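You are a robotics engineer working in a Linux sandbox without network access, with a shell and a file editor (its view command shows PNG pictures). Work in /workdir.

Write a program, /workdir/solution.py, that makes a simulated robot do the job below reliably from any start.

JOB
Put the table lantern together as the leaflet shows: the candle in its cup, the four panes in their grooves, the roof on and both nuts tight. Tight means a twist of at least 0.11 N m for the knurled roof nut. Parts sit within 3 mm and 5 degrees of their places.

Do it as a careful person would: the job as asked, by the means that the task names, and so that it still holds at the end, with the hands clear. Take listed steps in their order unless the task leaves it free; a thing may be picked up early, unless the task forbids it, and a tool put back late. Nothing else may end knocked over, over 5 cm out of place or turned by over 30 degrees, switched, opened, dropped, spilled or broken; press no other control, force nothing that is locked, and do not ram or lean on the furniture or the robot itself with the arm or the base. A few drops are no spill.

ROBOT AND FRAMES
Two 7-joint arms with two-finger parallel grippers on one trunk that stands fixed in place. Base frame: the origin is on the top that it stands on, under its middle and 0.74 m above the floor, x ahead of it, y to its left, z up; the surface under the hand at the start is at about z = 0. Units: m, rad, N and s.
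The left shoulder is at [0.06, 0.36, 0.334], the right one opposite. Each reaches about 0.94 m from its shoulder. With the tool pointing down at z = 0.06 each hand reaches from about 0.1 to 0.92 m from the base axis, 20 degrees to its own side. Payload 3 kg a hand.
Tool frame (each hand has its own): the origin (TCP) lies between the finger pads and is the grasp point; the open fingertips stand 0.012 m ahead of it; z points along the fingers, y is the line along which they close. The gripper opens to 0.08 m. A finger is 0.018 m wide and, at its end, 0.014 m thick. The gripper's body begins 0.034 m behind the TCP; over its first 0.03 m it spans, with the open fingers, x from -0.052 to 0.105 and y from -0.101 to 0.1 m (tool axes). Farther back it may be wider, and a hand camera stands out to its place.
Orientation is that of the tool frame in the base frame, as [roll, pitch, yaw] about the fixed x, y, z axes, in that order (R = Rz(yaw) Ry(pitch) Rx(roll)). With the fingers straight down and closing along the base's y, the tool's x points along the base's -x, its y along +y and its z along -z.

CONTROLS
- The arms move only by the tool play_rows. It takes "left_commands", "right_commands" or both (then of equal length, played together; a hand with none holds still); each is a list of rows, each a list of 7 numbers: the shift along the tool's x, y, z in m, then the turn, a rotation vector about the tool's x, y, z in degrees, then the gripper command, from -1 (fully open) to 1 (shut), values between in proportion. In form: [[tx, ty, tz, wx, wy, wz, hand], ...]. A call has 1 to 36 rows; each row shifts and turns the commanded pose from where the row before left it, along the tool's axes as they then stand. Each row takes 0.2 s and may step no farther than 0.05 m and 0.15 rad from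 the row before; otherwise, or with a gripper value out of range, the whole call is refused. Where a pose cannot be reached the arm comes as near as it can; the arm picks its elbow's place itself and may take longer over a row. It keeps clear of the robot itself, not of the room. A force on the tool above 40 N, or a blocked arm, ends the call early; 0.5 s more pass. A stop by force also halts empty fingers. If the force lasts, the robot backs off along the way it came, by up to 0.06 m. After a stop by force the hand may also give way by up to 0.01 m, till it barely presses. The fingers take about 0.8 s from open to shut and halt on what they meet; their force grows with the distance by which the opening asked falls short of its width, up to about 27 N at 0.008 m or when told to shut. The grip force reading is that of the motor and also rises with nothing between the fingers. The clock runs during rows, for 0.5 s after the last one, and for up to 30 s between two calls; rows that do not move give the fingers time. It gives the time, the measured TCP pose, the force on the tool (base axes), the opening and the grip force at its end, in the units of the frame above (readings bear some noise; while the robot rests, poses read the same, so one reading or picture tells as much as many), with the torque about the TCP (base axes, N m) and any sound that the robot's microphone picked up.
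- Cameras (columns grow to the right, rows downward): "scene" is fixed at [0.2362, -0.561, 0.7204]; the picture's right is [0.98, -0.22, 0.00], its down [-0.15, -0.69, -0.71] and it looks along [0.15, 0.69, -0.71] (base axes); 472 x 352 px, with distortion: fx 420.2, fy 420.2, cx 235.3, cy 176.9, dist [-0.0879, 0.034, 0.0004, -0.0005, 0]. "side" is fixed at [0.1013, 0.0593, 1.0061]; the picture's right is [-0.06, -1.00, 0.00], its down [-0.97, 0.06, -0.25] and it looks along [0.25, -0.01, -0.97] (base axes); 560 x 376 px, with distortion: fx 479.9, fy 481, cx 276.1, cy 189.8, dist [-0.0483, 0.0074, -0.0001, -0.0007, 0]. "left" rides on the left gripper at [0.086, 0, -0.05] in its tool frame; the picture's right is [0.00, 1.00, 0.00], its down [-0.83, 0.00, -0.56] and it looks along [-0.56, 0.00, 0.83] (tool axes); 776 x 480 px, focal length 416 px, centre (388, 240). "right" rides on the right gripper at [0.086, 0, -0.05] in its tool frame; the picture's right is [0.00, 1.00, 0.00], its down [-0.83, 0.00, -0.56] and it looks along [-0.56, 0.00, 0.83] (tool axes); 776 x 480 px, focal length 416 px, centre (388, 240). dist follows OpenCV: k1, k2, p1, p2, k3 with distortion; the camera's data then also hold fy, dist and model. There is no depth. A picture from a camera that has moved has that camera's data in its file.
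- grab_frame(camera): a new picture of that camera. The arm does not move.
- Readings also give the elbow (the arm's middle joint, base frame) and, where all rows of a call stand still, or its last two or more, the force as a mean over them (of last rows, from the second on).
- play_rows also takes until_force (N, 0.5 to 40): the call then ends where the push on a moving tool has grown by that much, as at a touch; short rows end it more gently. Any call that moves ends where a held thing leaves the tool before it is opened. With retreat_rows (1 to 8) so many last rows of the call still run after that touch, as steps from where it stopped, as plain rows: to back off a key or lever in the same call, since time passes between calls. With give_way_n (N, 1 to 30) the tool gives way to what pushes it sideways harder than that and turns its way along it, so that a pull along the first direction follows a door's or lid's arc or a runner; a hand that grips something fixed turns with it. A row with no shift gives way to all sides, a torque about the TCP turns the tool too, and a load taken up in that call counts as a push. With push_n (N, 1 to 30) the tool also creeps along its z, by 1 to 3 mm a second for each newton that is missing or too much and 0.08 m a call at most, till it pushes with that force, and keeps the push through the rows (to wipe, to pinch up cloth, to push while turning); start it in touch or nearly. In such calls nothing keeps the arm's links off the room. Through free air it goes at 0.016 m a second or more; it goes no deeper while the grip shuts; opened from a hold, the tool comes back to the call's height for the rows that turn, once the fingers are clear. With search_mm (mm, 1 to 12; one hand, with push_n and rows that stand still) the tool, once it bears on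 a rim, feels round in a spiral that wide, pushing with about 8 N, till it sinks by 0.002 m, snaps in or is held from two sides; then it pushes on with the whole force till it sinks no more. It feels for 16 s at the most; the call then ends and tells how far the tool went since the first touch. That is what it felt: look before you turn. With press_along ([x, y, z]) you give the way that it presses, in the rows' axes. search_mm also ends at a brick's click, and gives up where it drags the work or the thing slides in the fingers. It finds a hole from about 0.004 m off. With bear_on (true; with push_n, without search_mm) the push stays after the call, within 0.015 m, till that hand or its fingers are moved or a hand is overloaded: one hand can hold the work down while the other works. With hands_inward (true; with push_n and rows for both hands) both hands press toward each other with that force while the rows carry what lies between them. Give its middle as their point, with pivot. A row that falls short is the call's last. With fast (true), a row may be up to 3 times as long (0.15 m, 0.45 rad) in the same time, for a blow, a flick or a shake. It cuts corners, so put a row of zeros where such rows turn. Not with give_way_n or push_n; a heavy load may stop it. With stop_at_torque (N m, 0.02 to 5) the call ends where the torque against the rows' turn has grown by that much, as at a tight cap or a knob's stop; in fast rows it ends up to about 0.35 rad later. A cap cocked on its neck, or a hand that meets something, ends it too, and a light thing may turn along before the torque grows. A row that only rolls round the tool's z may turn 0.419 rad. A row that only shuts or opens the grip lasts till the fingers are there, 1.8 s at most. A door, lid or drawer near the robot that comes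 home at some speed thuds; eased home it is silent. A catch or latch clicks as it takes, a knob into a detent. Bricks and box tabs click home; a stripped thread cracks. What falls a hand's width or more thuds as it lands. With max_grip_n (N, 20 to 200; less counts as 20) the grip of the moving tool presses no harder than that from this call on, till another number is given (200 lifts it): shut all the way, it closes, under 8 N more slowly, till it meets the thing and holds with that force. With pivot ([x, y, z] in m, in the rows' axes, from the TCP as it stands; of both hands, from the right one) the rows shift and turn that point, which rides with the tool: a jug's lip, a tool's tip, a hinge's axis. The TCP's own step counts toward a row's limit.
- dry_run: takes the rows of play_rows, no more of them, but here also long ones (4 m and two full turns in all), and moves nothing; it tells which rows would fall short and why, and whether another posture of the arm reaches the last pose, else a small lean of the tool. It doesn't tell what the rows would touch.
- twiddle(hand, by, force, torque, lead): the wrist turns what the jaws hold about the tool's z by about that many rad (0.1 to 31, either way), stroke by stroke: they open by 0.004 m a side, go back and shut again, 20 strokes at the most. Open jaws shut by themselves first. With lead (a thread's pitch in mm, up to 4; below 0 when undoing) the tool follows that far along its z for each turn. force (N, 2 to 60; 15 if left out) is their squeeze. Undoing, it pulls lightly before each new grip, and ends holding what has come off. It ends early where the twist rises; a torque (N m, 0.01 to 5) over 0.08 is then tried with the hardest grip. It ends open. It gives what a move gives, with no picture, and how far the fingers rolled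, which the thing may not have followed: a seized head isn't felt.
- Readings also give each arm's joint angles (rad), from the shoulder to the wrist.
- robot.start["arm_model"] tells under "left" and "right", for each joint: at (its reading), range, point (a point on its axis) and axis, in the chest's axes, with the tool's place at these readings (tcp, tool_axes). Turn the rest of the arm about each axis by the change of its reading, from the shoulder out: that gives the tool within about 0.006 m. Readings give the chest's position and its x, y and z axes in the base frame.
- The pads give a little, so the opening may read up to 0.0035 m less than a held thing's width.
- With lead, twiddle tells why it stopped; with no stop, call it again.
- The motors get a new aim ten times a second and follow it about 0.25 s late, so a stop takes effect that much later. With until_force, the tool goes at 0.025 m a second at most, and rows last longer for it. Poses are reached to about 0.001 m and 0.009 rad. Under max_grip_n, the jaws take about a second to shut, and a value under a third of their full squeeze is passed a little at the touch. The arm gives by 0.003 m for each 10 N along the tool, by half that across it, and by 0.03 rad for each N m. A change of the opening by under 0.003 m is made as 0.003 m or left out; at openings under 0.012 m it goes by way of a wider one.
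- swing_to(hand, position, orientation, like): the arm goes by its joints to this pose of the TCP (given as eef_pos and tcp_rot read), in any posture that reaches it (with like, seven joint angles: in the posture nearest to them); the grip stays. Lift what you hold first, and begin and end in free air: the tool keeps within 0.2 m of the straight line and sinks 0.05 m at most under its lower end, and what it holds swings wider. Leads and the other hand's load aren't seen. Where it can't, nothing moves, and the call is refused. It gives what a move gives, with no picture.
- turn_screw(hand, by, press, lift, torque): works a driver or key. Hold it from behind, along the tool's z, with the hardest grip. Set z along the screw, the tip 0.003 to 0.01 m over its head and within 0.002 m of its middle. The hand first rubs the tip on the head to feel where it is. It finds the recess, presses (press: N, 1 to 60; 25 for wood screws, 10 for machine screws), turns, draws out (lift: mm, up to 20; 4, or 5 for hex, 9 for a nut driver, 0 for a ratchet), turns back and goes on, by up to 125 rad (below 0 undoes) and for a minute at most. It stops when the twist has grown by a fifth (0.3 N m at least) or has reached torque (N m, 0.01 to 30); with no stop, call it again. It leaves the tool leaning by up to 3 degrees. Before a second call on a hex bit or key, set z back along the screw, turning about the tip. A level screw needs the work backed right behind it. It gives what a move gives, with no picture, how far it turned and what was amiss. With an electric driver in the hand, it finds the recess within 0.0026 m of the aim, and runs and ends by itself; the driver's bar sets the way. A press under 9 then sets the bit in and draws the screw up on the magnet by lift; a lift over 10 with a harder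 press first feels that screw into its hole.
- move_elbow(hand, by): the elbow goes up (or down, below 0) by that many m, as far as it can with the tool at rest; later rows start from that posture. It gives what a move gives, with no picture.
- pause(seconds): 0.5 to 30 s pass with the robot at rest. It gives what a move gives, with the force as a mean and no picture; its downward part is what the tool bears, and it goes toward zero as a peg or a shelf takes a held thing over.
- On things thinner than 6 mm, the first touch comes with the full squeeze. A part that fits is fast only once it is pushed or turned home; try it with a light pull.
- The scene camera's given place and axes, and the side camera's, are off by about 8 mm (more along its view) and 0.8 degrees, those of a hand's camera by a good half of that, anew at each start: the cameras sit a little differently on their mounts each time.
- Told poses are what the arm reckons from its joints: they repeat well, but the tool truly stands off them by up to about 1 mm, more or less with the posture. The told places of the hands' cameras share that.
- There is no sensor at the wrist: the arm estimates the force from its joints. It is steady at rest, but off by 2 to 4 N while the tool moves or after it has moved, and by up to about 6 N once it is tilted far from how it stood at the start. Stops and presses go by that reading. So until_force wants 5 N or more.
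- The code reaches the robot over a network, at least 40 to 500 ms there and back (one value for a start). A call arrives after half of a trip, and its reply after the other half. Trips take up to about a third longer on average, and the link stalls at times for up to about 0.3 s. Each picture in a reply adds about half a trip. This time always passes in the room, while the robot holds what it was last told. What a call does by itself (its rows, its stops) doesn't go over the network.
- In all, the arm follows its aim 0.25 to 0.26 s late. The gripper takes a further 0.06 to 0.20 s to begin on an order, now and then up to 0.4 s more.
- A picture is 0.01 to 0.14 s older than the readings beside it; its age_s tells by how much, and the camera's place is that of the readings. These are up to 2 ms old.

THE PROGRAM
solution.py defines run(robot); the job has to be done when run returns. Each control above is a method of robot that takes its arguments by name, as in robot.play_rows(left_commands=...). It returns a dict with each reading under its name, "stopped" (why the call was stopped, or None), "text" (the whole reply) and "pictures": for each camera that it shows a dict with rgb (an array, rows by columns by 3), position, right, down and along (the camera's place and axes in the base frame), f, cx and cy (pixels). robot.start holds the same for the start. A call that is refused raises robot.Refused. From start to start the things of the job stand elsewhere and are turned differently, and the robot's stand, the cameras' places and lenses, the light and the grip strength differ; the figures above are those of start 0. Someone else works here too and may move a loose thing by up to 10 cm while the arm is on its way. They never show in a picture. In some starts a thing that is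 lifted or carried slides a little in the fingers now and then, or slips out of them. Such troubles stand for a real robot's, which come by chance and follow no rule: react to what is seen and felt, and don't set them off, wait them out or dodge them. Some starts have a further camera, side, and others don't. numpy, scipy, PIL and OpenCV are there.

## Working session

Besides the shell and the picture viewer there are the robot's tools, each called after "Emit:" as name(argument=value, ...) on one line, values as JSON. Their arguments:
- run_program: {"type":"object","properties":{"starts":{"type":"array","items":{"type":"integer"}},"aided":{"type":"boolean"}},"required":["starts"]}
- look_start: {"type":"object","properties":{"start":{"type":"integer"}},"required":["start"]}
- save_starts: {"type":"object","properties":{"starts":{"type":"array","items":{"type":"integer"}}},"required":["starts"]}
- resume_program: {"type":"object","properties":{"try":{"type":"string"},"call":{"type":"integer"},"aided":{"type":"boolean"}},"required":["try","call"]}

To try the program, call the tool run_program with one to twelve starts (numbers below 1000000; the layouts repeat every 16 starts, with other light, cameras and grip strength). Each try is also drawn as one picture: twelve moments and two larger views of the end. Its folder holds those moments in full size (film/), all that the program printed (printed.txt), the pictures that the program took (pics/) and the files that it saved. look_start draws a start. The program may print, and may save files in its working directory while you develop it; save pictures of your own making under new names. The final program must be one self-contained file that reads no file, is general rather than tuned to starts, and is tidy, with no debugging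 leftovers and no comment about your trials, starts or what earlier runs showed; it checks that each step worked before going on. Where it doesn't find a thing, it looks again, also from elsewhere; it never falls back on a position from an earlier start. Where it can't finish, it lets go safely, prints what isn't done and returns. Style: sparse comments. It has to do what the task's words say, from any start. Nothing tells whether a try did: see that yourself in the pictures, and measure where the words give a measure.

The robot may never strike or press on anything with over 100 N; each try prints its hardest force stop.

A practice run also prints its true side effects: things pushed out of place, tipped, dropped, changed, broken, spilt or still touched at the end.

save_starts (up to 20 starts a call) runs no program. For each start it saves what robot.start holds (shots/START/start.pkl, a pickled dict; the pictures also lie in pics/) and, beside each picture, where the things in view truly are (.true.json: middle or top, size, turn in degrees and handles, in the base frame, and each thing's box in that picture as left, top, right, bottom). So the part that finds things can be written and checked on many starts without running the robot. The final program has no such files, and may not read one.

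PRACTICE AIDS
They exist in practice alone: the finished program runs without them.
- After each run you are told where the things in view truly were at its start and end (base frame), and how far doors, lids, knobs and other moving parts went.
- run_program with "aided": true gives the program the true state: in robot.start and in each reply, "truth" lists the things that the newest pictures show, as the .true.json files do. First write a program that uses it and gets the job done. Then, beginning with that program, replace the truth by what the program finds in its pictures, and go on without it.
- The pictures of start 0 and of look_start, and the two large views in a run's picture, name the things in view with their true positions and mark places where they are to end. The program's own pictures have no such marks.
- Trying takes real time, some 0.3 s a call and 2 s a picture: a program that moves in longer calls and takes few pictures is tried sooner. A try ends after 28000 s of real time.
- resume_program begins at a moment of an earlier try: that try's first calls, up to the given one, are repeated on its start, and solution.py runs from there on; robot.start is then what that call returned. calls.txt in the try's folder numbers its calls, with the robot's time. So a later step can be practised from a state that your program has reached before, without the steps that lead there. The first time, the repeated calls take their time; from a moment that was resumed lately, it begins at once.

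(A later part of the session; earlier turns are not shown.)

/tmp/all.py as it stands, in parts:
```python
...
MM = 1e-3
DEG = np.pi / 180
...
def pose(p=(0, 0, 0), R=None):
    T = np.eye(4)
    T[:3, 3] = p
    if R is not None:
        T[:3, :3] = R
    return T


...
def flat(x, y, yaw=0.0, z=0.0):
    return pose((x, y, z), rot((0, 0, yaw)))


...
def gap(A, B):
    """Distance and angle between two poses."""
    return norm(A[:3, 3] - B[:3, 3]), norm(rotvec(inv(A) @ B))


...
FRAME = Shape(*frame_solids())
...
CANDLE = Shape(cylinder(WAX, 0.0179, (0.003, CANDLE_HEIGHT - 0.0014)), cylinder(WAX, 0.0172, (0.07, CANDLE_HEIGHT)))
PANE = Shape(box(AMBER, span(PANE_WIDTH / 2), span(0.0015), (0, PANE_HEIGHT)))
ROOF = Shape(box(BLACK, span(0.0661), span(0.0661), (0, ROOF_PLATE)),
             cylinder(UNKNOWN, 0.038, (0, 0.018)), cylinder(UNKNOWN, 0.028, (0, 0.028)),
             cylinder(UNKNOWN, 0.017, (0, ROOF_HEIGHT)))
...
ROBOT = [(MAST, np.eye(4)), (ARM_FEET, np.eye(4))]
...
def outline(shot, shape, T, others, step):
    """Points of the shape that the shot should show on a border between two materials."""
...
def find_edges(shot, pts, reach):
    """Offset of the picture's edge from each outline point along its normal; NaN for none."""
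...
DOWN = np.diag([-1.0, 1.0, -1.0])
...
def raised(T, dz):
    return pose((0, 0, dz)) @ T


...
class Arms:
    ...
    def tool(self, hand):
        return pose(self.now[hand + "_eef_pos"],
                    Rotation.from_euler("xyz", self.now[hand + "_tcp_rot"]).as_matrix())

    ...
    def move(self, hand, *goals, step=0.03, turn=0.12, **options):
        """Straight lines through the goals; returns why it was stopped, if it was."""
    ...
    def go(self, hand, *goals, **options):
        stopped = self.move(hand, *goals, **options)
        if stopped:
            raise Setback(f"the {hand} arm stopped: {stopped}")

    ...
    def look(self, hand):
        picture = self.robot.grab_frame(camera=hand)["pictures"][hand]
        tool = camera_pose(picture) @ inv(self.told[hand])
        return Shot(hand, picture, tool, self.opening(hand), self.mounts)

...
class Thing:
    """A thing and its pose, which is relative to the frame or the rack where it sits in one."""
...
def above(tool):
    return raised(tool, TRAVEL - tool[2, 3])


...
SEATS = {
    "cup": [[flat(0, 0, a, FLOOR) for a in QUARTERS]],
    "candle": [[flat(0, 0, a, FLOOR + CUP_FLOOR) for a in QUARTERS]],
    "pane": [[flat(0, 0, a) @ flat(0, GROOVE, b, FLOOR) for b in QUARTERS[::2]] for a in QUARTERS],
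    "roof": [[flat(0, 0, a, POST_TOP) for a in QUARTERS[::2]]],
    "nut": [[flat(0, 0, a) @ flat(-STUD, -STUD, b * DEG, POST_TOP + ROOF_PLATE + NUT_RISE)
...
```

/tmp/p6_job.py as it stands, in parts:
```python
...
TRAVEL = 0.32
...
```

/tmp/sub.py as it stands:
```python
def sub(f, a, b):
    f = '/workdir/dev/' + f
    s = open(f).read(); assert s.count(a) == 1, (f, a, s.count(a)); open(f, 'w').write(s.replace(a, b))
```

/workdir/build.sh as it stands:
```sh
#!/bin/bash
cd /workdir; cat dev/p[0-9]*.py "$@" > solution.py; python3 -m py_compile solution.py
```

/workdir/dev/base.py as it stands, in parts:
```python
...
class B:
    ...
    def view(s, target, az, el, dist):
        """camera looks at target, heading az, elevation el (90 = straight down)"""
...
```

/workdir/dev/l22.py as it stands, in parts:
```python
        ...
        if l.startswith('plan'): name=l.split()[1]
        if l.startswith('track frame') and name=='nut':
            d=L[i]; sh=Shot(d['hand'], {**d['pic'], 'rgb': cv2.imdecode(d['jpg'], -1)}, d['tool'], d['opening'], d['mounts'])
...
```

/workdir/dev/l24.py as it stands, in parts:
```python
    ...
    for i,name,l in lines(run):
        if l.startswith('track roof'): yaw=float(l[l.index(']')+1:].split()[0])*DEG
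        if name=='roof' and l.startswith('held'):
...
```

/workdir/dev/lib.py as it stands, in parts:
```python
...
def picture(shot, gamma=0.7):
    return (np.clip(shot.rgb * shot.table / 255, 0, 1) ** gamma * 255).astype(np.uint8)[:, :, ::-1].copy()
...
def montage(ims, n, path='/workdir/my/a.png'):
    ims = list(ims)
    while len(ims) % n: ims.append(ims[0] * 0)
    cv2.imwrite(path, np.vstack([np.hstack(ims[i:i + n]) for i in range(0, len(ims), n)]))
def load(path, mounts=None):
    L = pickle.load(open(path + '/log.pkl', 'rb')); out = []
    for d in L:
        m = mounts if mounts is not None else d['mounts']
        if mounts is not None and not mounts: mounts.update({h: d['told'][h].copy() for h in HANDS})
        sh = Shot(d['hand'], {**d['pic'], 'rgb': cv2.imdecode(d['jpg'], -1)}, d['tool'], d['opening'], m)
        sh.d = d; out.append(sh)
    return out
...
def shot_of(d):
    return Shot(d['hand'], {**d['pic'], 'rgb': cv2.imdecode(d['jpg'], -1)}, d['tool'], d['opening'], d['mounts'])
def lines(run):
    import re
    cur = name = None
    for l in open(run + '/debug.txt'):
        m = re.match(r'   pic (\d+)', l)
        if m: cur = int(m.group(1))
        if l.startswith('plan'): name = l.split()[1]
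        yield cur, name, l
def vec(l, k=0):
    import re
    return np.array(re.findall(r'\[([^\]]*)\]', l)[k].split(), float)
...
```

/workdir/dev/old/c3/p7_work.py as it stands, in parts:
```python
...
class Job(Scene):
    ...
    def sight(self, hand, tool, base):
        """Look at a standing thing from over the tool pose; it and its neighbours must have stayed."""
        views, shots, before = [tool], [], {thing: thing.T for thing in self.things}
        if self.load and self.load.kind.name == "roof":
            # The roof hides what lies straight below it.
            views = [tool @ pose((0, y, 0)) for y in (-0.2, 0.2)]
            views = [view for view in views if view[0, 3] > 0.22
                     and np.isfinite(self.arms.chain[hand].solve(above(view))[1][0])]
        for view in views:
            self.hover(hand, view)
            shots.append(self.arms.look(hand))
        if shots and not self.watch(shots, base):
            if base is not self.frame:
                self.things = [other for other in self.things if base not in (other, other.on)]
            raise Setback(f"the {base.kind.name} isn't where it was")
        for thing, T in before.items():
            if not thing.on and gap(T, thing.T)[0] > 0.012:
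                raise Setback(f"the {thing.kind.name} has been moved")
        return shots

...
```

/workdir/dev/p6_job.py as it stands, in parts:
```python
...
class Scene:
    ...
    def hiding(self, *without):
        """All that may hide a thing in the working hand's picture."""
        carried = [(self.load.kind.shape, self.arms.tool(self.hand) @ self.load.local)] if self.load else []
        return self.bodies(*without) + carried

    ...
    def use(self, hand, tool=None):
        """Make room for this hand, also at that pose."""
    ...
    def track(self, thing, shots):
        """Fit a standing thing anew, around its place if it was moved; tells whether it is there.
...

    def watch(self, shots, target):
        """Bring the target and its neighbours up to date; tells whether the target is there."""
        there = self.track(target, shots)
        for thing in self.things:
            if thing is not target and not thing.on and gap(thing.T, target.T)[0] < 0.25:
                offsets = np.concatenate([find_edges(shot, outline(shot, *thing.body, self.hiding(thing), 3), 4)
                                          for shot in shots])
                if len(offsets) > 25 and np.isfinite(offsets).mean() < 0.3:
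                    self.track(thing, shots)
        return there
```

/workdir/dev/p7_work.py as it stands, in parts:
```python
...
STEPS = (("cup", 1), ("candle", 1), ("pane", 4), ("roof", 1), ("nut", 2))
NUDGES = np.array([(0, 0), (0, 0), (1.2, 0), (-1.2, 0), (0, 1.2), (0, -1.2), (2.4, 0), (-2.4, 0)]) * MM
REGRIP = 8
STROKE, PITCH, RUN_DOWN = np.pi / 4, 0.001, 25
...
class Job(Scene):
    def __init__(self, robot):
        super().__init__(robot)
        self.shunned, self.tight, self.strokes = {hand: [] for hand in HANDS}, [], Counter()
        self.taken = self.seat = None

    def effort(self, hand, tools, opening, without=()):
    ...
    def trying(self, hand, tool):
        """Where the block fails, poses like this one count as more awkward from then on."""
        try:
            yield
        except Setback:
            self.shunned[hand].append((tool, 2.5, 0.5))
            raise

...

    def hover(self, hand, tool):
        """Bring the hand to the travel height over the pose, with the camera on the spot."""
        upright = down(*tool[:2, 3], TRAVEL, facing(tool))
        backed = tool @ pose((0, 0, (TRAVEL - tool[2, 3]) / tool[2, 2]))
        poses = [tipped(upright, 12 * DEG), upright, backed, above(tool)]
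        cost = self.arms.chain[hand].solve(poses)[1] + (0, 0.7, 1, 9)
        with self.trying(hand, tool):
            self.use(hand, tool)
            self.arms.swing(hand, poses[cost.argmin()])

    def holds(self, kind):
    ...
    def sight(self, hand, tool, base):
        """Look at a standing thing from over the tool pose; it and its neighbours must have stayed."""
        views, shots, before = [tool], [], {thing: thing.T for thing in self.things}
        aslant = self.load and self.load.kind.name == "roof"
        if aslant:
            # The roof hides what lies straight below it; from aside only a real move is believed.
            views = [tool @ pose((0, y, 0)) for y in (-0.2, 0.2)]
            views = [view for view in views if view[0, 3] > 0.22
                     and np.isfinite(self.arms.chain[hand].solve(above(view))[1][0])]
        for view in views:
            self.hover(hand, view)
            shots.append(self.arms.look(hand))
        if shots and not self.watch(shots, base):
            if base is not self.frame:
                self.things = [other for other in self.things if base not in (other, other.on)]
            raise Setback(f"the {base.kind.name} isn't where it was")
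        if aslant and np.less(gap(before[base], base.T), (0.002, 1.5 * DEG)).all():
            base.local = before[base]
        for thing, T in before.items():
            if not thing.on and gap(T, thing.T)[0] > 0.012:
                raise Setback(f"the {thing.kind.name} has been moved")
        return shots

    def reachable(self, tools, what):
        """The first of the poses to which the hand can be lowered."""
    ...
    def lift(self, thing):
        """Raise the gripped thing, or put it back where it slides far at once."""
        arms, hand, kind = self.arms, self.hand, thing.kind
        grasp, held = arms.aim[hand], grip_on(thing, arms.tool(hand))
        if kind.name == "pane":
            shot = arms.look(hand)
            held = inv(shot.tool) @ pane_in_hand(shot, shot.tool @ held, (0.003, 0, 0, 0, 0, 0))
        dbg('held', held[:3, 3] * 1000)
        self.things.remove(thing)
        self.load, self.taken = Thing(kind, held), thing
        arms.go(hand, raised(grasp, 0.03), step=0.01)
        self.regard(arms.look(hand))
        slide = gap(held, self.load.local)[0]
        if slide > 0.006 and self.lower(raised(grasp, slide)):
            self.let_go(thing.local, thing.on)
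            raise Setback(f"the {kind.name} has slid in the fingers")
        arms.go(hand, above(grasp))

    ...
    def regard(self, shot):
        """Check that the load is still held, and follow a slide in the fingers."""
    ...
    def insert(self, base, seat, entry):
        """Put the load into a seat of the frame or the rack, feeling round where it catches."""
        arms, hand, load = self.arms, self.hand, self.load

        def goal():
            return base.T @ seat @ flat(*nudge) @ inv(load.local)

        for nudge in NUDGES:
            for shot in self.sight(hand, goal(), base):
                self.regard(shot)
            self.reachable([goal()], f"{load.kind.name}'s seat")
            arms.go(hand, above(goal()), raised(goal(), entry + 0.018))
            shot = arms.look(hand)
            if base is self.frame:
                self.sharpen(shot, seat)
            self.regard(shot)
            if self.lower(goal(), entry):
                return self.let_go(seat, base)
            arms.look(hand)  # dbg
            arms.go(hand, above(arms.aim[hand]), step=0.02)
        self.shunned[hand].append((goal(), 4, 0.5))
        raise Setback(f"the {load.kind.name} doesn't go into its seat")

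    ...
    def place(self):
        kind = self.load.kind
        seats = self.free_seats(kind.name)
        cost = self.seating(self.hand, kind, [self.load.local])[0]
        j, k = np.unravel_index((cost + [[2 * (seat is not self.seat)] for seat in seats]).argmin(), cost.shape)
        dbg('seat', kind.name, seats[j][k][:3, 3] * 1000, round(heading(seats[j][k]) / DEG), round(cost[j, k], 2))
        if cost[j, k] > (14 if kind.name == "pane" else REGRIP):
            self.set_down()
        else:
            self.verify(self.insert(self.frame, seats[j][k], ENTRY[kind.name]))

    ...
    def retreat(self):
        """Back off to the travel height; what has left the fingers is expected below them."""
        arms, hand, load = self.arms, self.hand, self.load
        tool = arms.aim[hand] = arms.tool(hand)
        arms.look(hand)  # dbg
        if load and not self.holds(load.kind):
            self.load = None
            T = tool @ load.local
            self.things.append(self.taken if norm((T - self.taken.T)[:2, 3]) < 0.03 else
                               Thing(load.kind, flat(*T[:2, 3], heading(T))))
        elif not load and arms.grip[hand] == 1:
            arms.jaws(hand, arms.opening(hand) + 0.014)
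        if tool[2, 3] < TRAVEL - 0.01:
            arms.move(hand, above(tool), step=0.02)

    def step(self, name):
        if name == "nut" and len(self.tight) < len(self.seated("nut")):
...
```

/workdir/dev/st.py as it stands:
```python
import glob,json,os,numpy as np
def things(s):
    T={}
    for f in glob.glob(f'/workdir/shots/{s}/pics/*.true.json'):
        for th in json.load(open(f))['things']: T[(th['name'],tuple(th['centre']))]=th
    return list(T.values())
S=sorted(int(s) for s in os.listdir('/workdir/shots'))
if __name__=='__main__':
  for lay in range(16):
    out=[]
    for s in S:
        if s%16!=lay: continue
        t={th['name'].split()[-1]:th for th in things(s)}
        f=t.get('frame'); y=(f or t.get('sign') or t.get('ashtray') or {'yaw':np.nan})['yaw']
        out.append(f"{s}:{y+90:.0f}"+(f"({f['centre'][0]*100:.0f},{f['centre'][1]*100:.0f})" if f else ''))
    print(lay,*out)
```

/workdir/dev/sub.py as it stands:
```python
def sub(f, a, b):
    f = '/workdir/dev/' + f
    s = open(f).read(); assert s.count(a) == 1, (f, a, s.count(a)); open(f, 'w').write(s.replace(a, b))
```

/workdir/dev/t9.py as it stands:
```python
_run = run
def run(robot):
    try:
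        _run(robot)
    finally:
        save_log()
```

View /workdir/my/a.png

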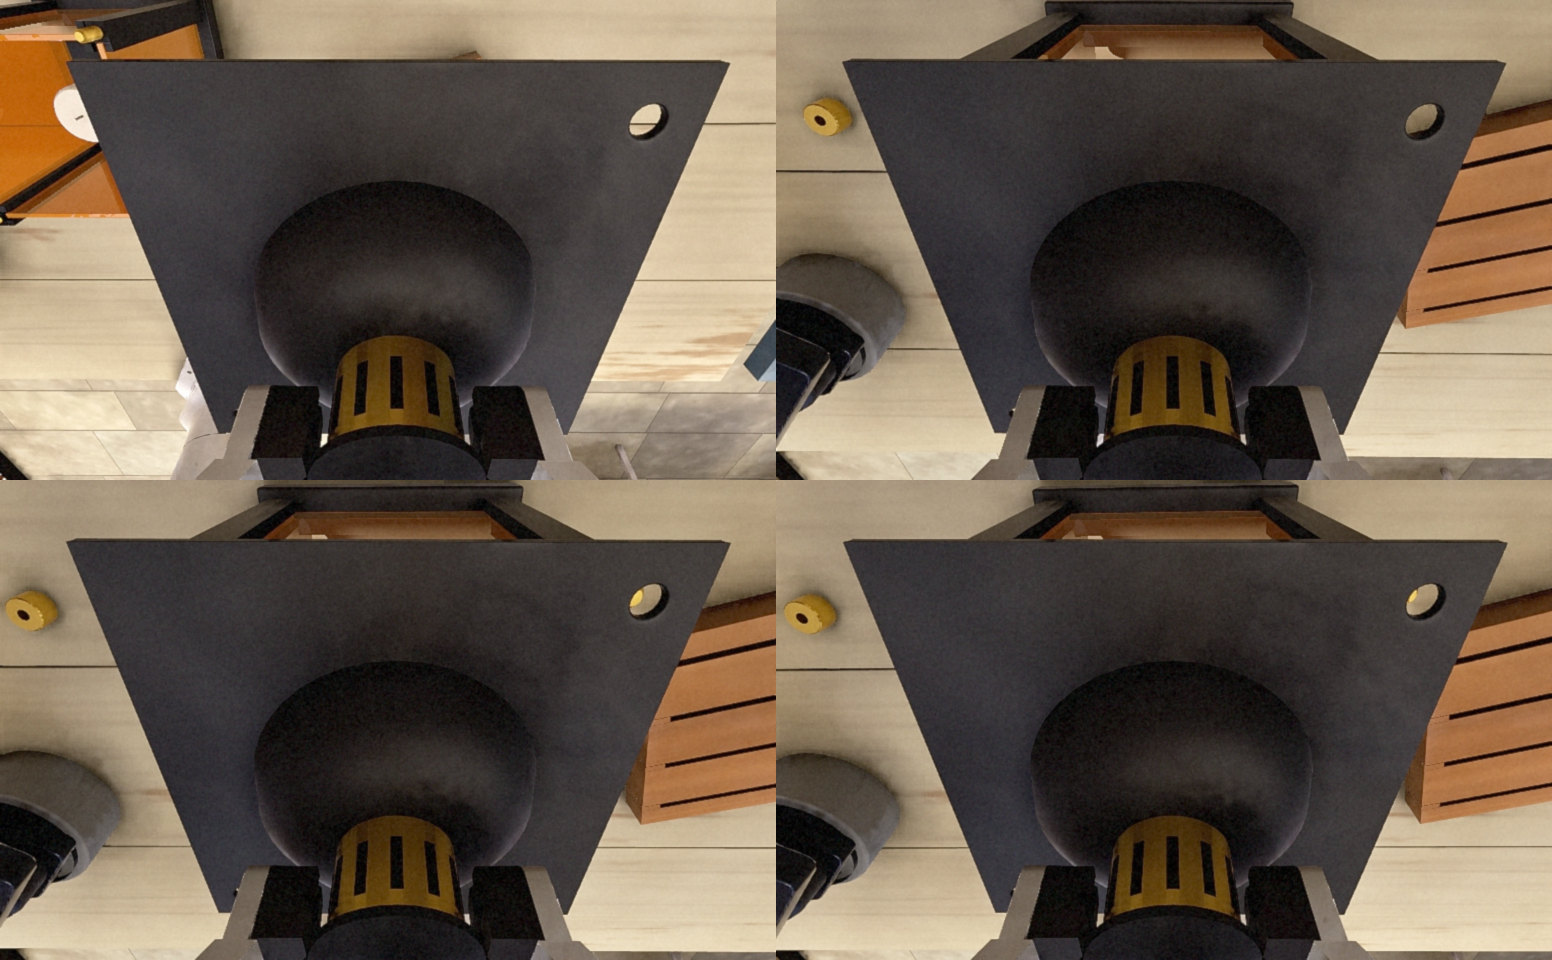

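```bash
cd /workdir/dev; python3 - <<'EOF'
from lib import *
ims=[]
for run in ('../runs/032_start42','../runs/032_start38'):
    L=pickle.load(open(run+'/log.pkl','rb')); held=False
    for i,name,l in lines(run):
        if name=='roof' and l.startswith('seat'): held=True
        if held and l.startswith('track frame'):
            T=flat(*vec(l)[:2]*MM,float(l[l.index(']')+1:].split()[0])*DEG)
            for j in (i-1,i):
                sh=shot_of(L[j]); im=picture(sh); B=[(PANE,T@s[0]) for s in SEATS['pane']]+[(CANDLE,T@SEATS['candle'][0][0]),(ROOF,sh.tool@pose((0,0,.047),DOWN))]+ROBOT
                pts=outline(sh,FRAME,T,B,5); off=find_edges(sh,pts,3)
                for uv,o in zip(pts['uv'],off): cv2.circle(im,tuple(uv.round().astype(int)),1,(0,0,255) if np.isnan(o) else (0,255,0) if abs(o)<1.3 else (255,255,0),-1)
                c=pts['uv'].mean(0) if len(off) else (0,0); x=0 if c[0]<388 else 388
                ims.append(cv2.resize(im[:300,x:x+388],None,fx=1.0,fy=1.0)); print(j,len(off),np.isnan(off).mean(),np.nanmean(np.abs(off)>1.3))
            break
montage(ims,4)
EOF
```

```text
63 91 0.06593406593406594 0.14285714285714285
64 103 0.05825242718446602 0.2621359223300971
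58 133 0.045112781954887216 0.46616541353383456
59 213 0.1596244131455399 0.13615023474178403
```

View /workdir/my/a.png

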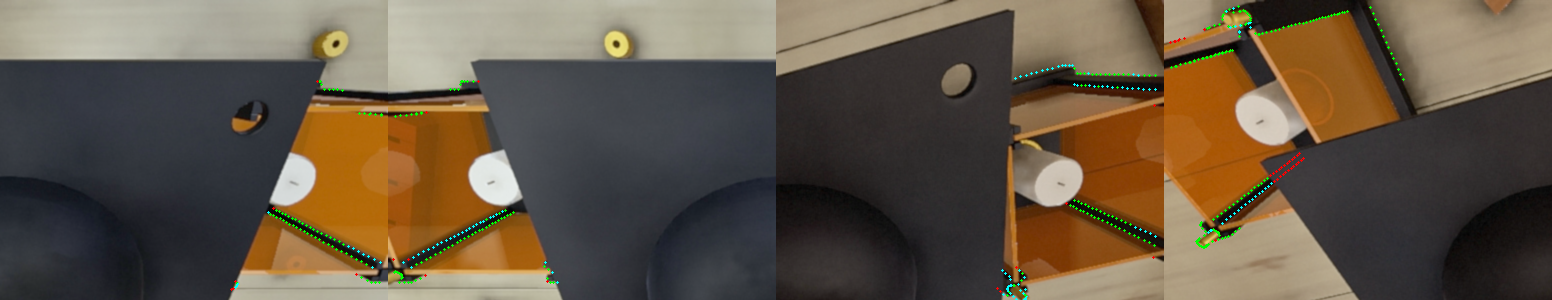

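```bash
cd /workdir/dev; cat > l31.py <<'EOF'
from lib import *
R=[]; rng=np.random.default_rng(0)
for run in glob.glob('../runs/03[012]_*'):
    L=pickle.load(open(run+'/log.pkl','rb')); held=False
    for i,name,l in lines(run):
        if name=='roof' and l.startswith('track roof'): yaw=float(l[l.index(']')+1:].split()[0])*DEG
        if name=='roof' and l.startswith('held'): h=inv(L[i]['tool'])@flat(0,0,yaw); h[:3,3]=vec(l)*MM; held=True
        if not held and l.startswith('track frame'): T=flat(*vec(l)[:2]*MM,float(l[l.index(']')+1:].split()[0])*DEG)
        if held and l.startswith('track frame'):
            shots=[shot_of(L[j]) for j in (i-1,i) if L[j]['tag'].endswith('insert/sight')]; out=[]
            for d in (0,0.005,0.015,0.04,0.08):
                a=rng.uniform(0,7); S=flat(d*np.cos(a),d*np.sin(a))@T
                off=np.concatenate([find_edges(sh,outline(sh,FRAME,S,[(PANE,S@s[0]) for s in SEATS['pane']]+[(CANDLE,S@SEATS['candle'][0][0]),(ROOF,sh.tool@h)]+ROBOT,3),4) for sh in shots])
                out.append(np.isfinite(off).mean() if len(off)>25 else 1)
            R.append(out); break
print(np.sort(R,0).T)
EOF
python3 l31.py
```

```text
Traceback (most recent call last):
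  File "/workdir/dev/l31.py", line 13, in <module>
    off=np.concatenate([find_edges(sh,outline(sh,FRAME,S,[(PANE,S@s[0]) for s in SEATS['pane']]+[(CANDLE,S@SEATS['candle'][0][0]),(ROOF,sh.tool@h)]+ROBOT,3),4) for sh in shots])
ValueError: need at least one array to concatenate
```

```bash
cd /workdir/dev; sed -i 's/^            for d in (0,0.005/            if not shots: break\n            for d in (0,0.005/' l31.py; python3 l31.py
```

```text
[[0.93 0.93 0.95 0.95 0.96 0.96 0.97 0.97 0.97 0.98 0.98 0.98 0.98 0.98 0.98 0.99 0.99 0.99 0.99 0.99 1.   1.   1.   1.  ]
 [0.25 0.32 0.35 0.39 0.39 0.4  0.4  0.42 0.47 0.51 0.58 0.6  0.69 0.73 0.73 0.77 0.81 0.84 0.85 0.88 0.88 0.88 0.94 1.  ]
 [0.03 0.06 0.07 0.1  0.12 0.13 0.14 0.15 0.16 0.16 0.19 0.22 0.23 0.24 0.27 0.29 0.35 0.36 0.36 0.36 0.5  0.69 0.77 1.  ]
 [0.   0.   0.01 0.02 0.02 0.02 0.03 0.04 0.04 0.05 0.08 0.08 0.08 0.09 0.09 0.1  0.11 0.11 0.15 0.15 0.21 0.32 0.41 1.  ]
 [0.   0.   0.   0.   0.01 0.01 0.04 0.04 0.04 0.05 0.05 0.07 0.07 0.08 0.08 0.08 0.11 0.11 0.16 0.16 0.16 0.17 0.2  0.21]]
```

```bash
cd /workdir/dev; python3 - <<'EOF'
from sub import sub
s=open('p6_job.py').read()
a=s.index('    def watch(')
open('p6_job.py','w').write(s[:a]+'''    def agreement(self, thing, shots):
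        """The share of the thing's outline near which the shots show an edge; 1 where it is out of view."""
        offsets = [offset for shot in shots
                   for offset in find_edges(shot, outline(shot, *thing.body, self.hiding(thing), 3), 4)]
        return np.isfinite(offsets).mean() if len(offsets) > 25 else 1

    def watch(self, shots, target, glimpse):
        """Bring the target and its neighbours up to date; tells whether the target is there.

        What the shots show only in a glimpse is fitted anew only where it has clearly moved.
        """
        there = glimpse and self.agreement(target, shots) > 0.75 or self.track(target, shots)
        for thing in self.things:
            near = thing is not target and not thing.on and gap(thing.T, target.T)[0] < 0.25
            if near and self.agreement(thing, shots) < 0.3:
                self.track(thing, shots)
        return there
''')
sub('p7_work.py','''            # The roof hides what lies straight below it; from aside only a real move is believed.
''','''            # The roof hides what lies straight below it.
''')
sub('p7_work.py','''        if shots and not self.watch(shots, base):''','''        if not self.watch(shots, base, aslant):''')
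sub('p7_work.py','''        if aslant and np.less(gap(before[base], base.T), (0.002, 1.5 * DEG)).all():
            base.local = before[base]
''','')
sub('p7_work.py','''NUDGES = np.array([(0, 0), (0, 0), (1.2, 0), (-1.2, 0), (0, 1.2), (0, -1.2), (2.4, 0), (-2.4, 0)]) * MM
''','''# Shifts and turns that are tried in turn where a part catches.
NUDGES = [(r * MM * np.cos(a), r * MM * np.sin(a), turn * DEG)
          for r, turn, n in ((0, 0, 2), (1.3, 0, 6), (0, 0.8, 1), (0, -0.8, 1), (2.4, 0, 8))
          for a in np.arange(n) * 2 * np.pi / n]
''')
sub('p7_work.py','''            for shot in self.sight(hand, goal(), base):
                self.regard(shot)
            self.reachable([goal()], f"{load.kind.name}'s seat")
            arms.go(hand, above(goal()), raised(goal(), entry + 0.018))
            shot = arms.look(hand)
''','''            if not any(nudge):
                for shot in self.sight(hand, goal(), base):
                    self.regard(shot)
                self.reachable([goal()], f"{load.kind.name}'s seat")
                arms.go(hand, above(goal()), raised(goal(), entry + 0.018))
            shot = arms.look(hand)
''')
sub('p7_work.py','''            arms.go(hand, above(arms.aim[hand]), step=0.02)
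        self.shunned[hand].append((goal(), 4, 0.5))
''','''            arms.go(hand, raised(goal(), entry + 0.018), step=0.02)
        self.shunned[hand].append((goal(), 4, 0.5))
''')
sub('p7_work.py','''        with self.trying(hand, tool):
            self.use(hand, tool)
''','''        with self.trying(hand, tool):
            self.rise()
            self.use(hand, tool)
''')
sub('p7_work.py','''    def hover(self, hand, tool):''','''    def rise(self):
        tool = self.arms.aim[self.hand]
        if tool[2, 3] < TRAVEL - 0.01:
            self.arms.move(self.hand, above(tool), step=0.02)

    def hover(self, hand, tool):''')
sub('p7_work.py','''        if tool[2, 3] < TRAVEL - 0.01:
            arms.move(hand, above(tool), step=0.02)

    def step''','''        self.rise()

    def step''')
sub('p7_work.py','''        self.taken = self.seat = None
''','''        self.taken, self.seat, self.attempts = None, None, 0
''')
sub('p7_work.py','self.load, self.taken = Thing(kind, held), thing','self.load, self.taken, self.attempts = Thing(kind, held), thing, 0')
sub('p7_work.py','''        if cost[j, k] > (14 if kind.name == "pane" else REGRIP):
''','''        self.attempts += 1
        if cost[j, k] > (14 if kind.name == "pane" else REGRIP) or self.attempts % 3 == 0:
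''')
EOF
cat > t11.py <<'EOF'

# dev: put each kind back once
_place = Job.place
_seen = set()
def _p(self):
    n = self.load.kind.name
    if n not in _seen and n in ('pane', 'roof', 'nut'):
        _seen.add(n); self.attempts = 2
    _place(self)
Job.place = _p
EOF
cd ..; ./build.sh dev/debug.py dev/t9.py dev/t10.py dev/t11.py; rm -rf runs/0[01]* runs/02[0-9]_*; df -h . | tail -1
```

```text
/dev/vda        252G  3.5G   78G   5% /
```

Emit:
run_program(starts=[43,42,38], aided=true)

```text
start 43: the program ran to its end; ended at 633 s after 352 calls; force stops 0; side effects: none; picture: runs/037_start43/film.png
truly, at the start (base frame, m): candle cup middle [0.454, -0.128, 0.013], turned -65.0 degrees; lantern candle middle [0.382, 0.01, 0.039], turned -87.0 degrees; amber pane middle [0.359, -0.377, 0.065], turned -34.0 degrees; amber pane middle [0.381, -0.343, 0.065], turned -34.0 degrees; amber pane middle [0.404, -0.31, 0.065], turned -34.0 degrees; amber pane middle [0.428, -0.274, 0.065], turned -34.0 degrees; lantern roof middle [0.211, 0.228, 0.029], turned -168.0 degrees; knurled roof nut middle [-0.006, 0.078, 0.007], turned -55.0 degrees; knurled roof nut middle [0.162, 0.055, 0.007], turned -36.0 degrees; leaflet middle [0.589, 0.055, 0.133], turned -55.0 degrees; pane rack middle [0.393, -0.325, 0.013], turned -34.0 degrees; lantern frame middle [0.298, -0.105, 0.076], turned -50.0 degrees; reserved sign middle [0.92, -0.232, 0.025], turned -50.0 degrees
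truly, at the end (base frame, m): candle cup middle [0.298, -0.105, 0.031], turned 30.0 degrees; lantern candle middle [0.298, -0.105, 0.061], turned 13.0 degrees; amber pane middle [0.332, -0.144, 0.078], turned 40.0 degrees; amber pane middle [0.259, -0.139, 0.078], turned 130.0 degrees; amber pane middle [0.338, -0.072, 0.078], turned 131.0 degrees; amber pane middle [0.264, -0.066, 0.078], turned 40.0 degrees; lantern roof middle [0.299, -0.104, 0.167], turned -50.0 degrees; knurled roof nut middle [0.374, -0.111, 0.154], turned -153.0 degrees; knurled roof nut middle [0.222, -0.099, 0.154], turned 25.0 degrees
the left arm stopped: fell short
The lantern is assembled.

start 42: the program ran to its end; ended at 599 s after 347 calls; force stops 0; side effects: none; picture: runs/037_start42/film.png
truly, at the start (base frame, m): candle cup middle [0.109, 0.015, 0.013], turned -33.0 degrees; lantern candle middle [0.144, -0.227, 0.039], turned 35.0 degrees; amber pane middle [0.235, -0.297, 0.065], turned -109.0 degrees; amber pane middle [0.273, -0.31, 0.065], turned -109.0 degrees; amber pane middle [0.31, -0.323, 0.065], turned -109.0 degrees; amber pane middle [0.351, -0.337, 0.065], turned -109.0 degrees; lantern roof middle [0.273, 0.13, 0.029], turned -88.0 degrees; knurled roof nut middle [0.366, -0.035, 0.007], turned -56.0 degrees; knurled roof nut middle [0.17, -0.062, 0.007], turned -162.0 degrees; leaflet middle [0.562, -0.054, 0.133], turned -103.0 degrees; reserved sign middle [0.672, -0.613, 0.025], turned -88.0 degrees; pane rack middle [0.293, -0.317, 0.013], turned -109.0 degrees
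truly, at the end (base frame, m): candle cup middle [0.264, -0.127, 0.031], turned 14.0 degrees; lantern candle middle [0.265, -0.127, 0.061], turned 36.0 degrees; amber pane middle [0.316, -0.126, 0.078], turned -88.0 degrees; amber pane middle [0.262, -0.075, 0.078], turned 2.0 degrees; amber pane middle [0.266, -0.18, 0.078], turned -178.0 degrees; amber pane middle [0.212, -0.129, 0.078], turned -88.0 degrees; lantern roof middle [0.264, -0.127, 0.167], turned 92.0 degrees; knurled roof nut middle [0.208, -0.075, 0.154], turned 107.0 degrees; knurled roof nut middle [0.32, -0.179, 0.154], turned 30.0 degrees
The lantern is assembled.

start 38: the program ran to its end; ended at 757 s after 381 calls; force stops 0; side effects: none; picture: runs/037_start38/film.png
truly, at the start (base frame, m): candle cup middle [0.189, -0.193, 0.013], turned 85.0 degrees; lantern candle middle [0.23, 0.161, 0.039], turned 171.0 degrees; amber pane middle [0.416, -0.368, 0.065], turned -58.0 degrees; amber pane middle [0.45, -0.348, 0.065], turned -58.0 degrees; amber pane middle [0.484, -0.327, 0.065], turned -58.0 degrees; amber pane middle [0.521, -0.304, 0.065], turned -58.0 degrees; lantern roof middle [0.431, 0.028, 0.029], turned 117.0 degrees; knurled roof nut middle [0.289, 0.204, 0.007], turned -83.0 degrees; knurled roof nut middle [0.394, 0.232, 0.007], turned 175.0 degrees; leaflet middle [0.667, -0.075, 0.133], turned -80.0 degrees; pane rack middle [0.469, -0.336, 0.013], turned -58.0 degrees; lantern frame middle [0.337, -0.165, 0.076], turned -83.0 degrees
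truly, at the end (base frame, m): candle cup middle [0.337, -0.165, 0.031], turned 91.0 degrees; lantern candle middle [0.337, -0.164, 0.061], turned 13.0 degrees; amber pane middle [0.285, -0.171, 0.078], turned 97.0 degrees; amber pane middle [0.389, -0.158, 0.078], turned -83.0 degrees; amber pane middle [0.33, -0.113, 0.078], turned 7.0 degrees; amber pane middle [0.343, -0.216, 0.078], turned 7.0 degrees; lantern roof middle [0.337, -0.165, 0.167], turned -84.0 degrees; knurled roof nut middle [0.397, -0.212, 0.154], turned 148.0 degrees; knurled roof nut middle [0.277, -0.118, 0.154], turned 34.0 degrees
the roof isn't under the hand
the roof has been moved
The lantern is assembled.
```

```bash
cd /workdir/dev; python3 l27.py ../runs/037_*; grep -B7 -m1 '^SETBACK' ../runs/037_start43/debug.txt | sed 's/  */ /g' | cut -c1-260; python3 sum.py ../runs/037_start43 | cut -c1-220 | tail -6
```

```text
037_start38 beyond frame [(0.267, '176r'), (0.266, '91r'), (0.263, '104r'), (0.259, '114r')] radius 0.7 elbow -0.1 0.54
037_start42 beyond frame [(0.335, '2l'), (0.304, '265l'), (0.247, '345l'), (0.232, '167l')] radius 0.775 elbow -0.07 0.57
037_start43 beyond frame [(0.391, '2l'), (0.386, '352l'), (0.384, '220l'), (0.384, '216l')] radius 0.735 elbow -0.2 0.54
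 [324 593.1] play_rows left p [-6.4 80.1 16.1] r [ -6.96 -8.45 -79.73] F [-1.4 -0.5 1.6] M [0.24, -0.15, -0.06] open 0.0187 35.5 q [ 0.62 -1.26 2.07 2.9 2.09 1. -0.58] 
held [ 0.33 0. 16.29]
 [325 594.5] play_rows left p [-6.3 80.4 46.4] r [ -6.96 -8.45 -79.73] F [-1.1 -0.8 -0.8] M [0.22, -0.21, 0.12] open 0.0187 36.6 q [ 0.69 -1.23 1.95 2.94 1.97 1.01 -0.55] 
 pic 80 call 326 left step/pick/lift
regard nut [-0. 0. 0.] [-0. 0. 0.]
 [327 596.4] play_rows left p [ -6.4 78.1 137.1] r [ -6.87 -8.36 -79.68] F [-3. 0.5 1.1] M [0.02, -0.47, 0.13] open 0.0187 36.2 q [ 0.88 -1.39 1.55 3.03 1.61 1.23 -0.43] 
 >> ['left hand out of reach, approached as far as the arm can: row 4 (row 4: joint 4 at its end (1 is at the shoulder); short by 0.019 m and 0.0 rad)']
SETBACK the left arm stopped: fell short
pane l 3.06 f146 L-12: n(-0.1,0.2;1.0) nf(-0.1,0.3;0.95) sh(-0.2,-0.0,-0.2) v0.98
roof r 1.25 f102 L0: n(-0.3,0.5;0.82) <set down [280. 280. 0.]> sh(0.5,-0.2,1.5)
roof r 0.46 f0 L0: n(-0.3,-0.2;0.56) SLID[-0.45 0.06 1.49] [-0.13 0.05 0.04] nf(-0.2,0.1;0.73) sh(0.4,0.8,0.4) v0.99
nut r 1.76 f140 L0: n(0.2,0.8;0.95) <set down [220. 60. 0.]> sh(0.5,-0.6,0.6)
nut l 2.61 f-60 L0: n(0.1,0.3;0.96) nf(-0.4,-0.7;1.0) sh(-0.0,0.1,1.2) v0.86
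nut l 6.56 f-80 L10: n(-0.5,0.8;0.86) <SETBACK the left arm stopped: fell short> nf(-0.0,0.3;1.0) sh(-0.3,-0.6,3.5) nf(-0.6,0.5;0.92) sh(0.4,-0.6,1.0) v0.93
```

```bash
cd /workdir; cp dev/p*.py dev/old/; ./build.sh dev/debug.py dev/t9.py
```

```text
(no output)
```

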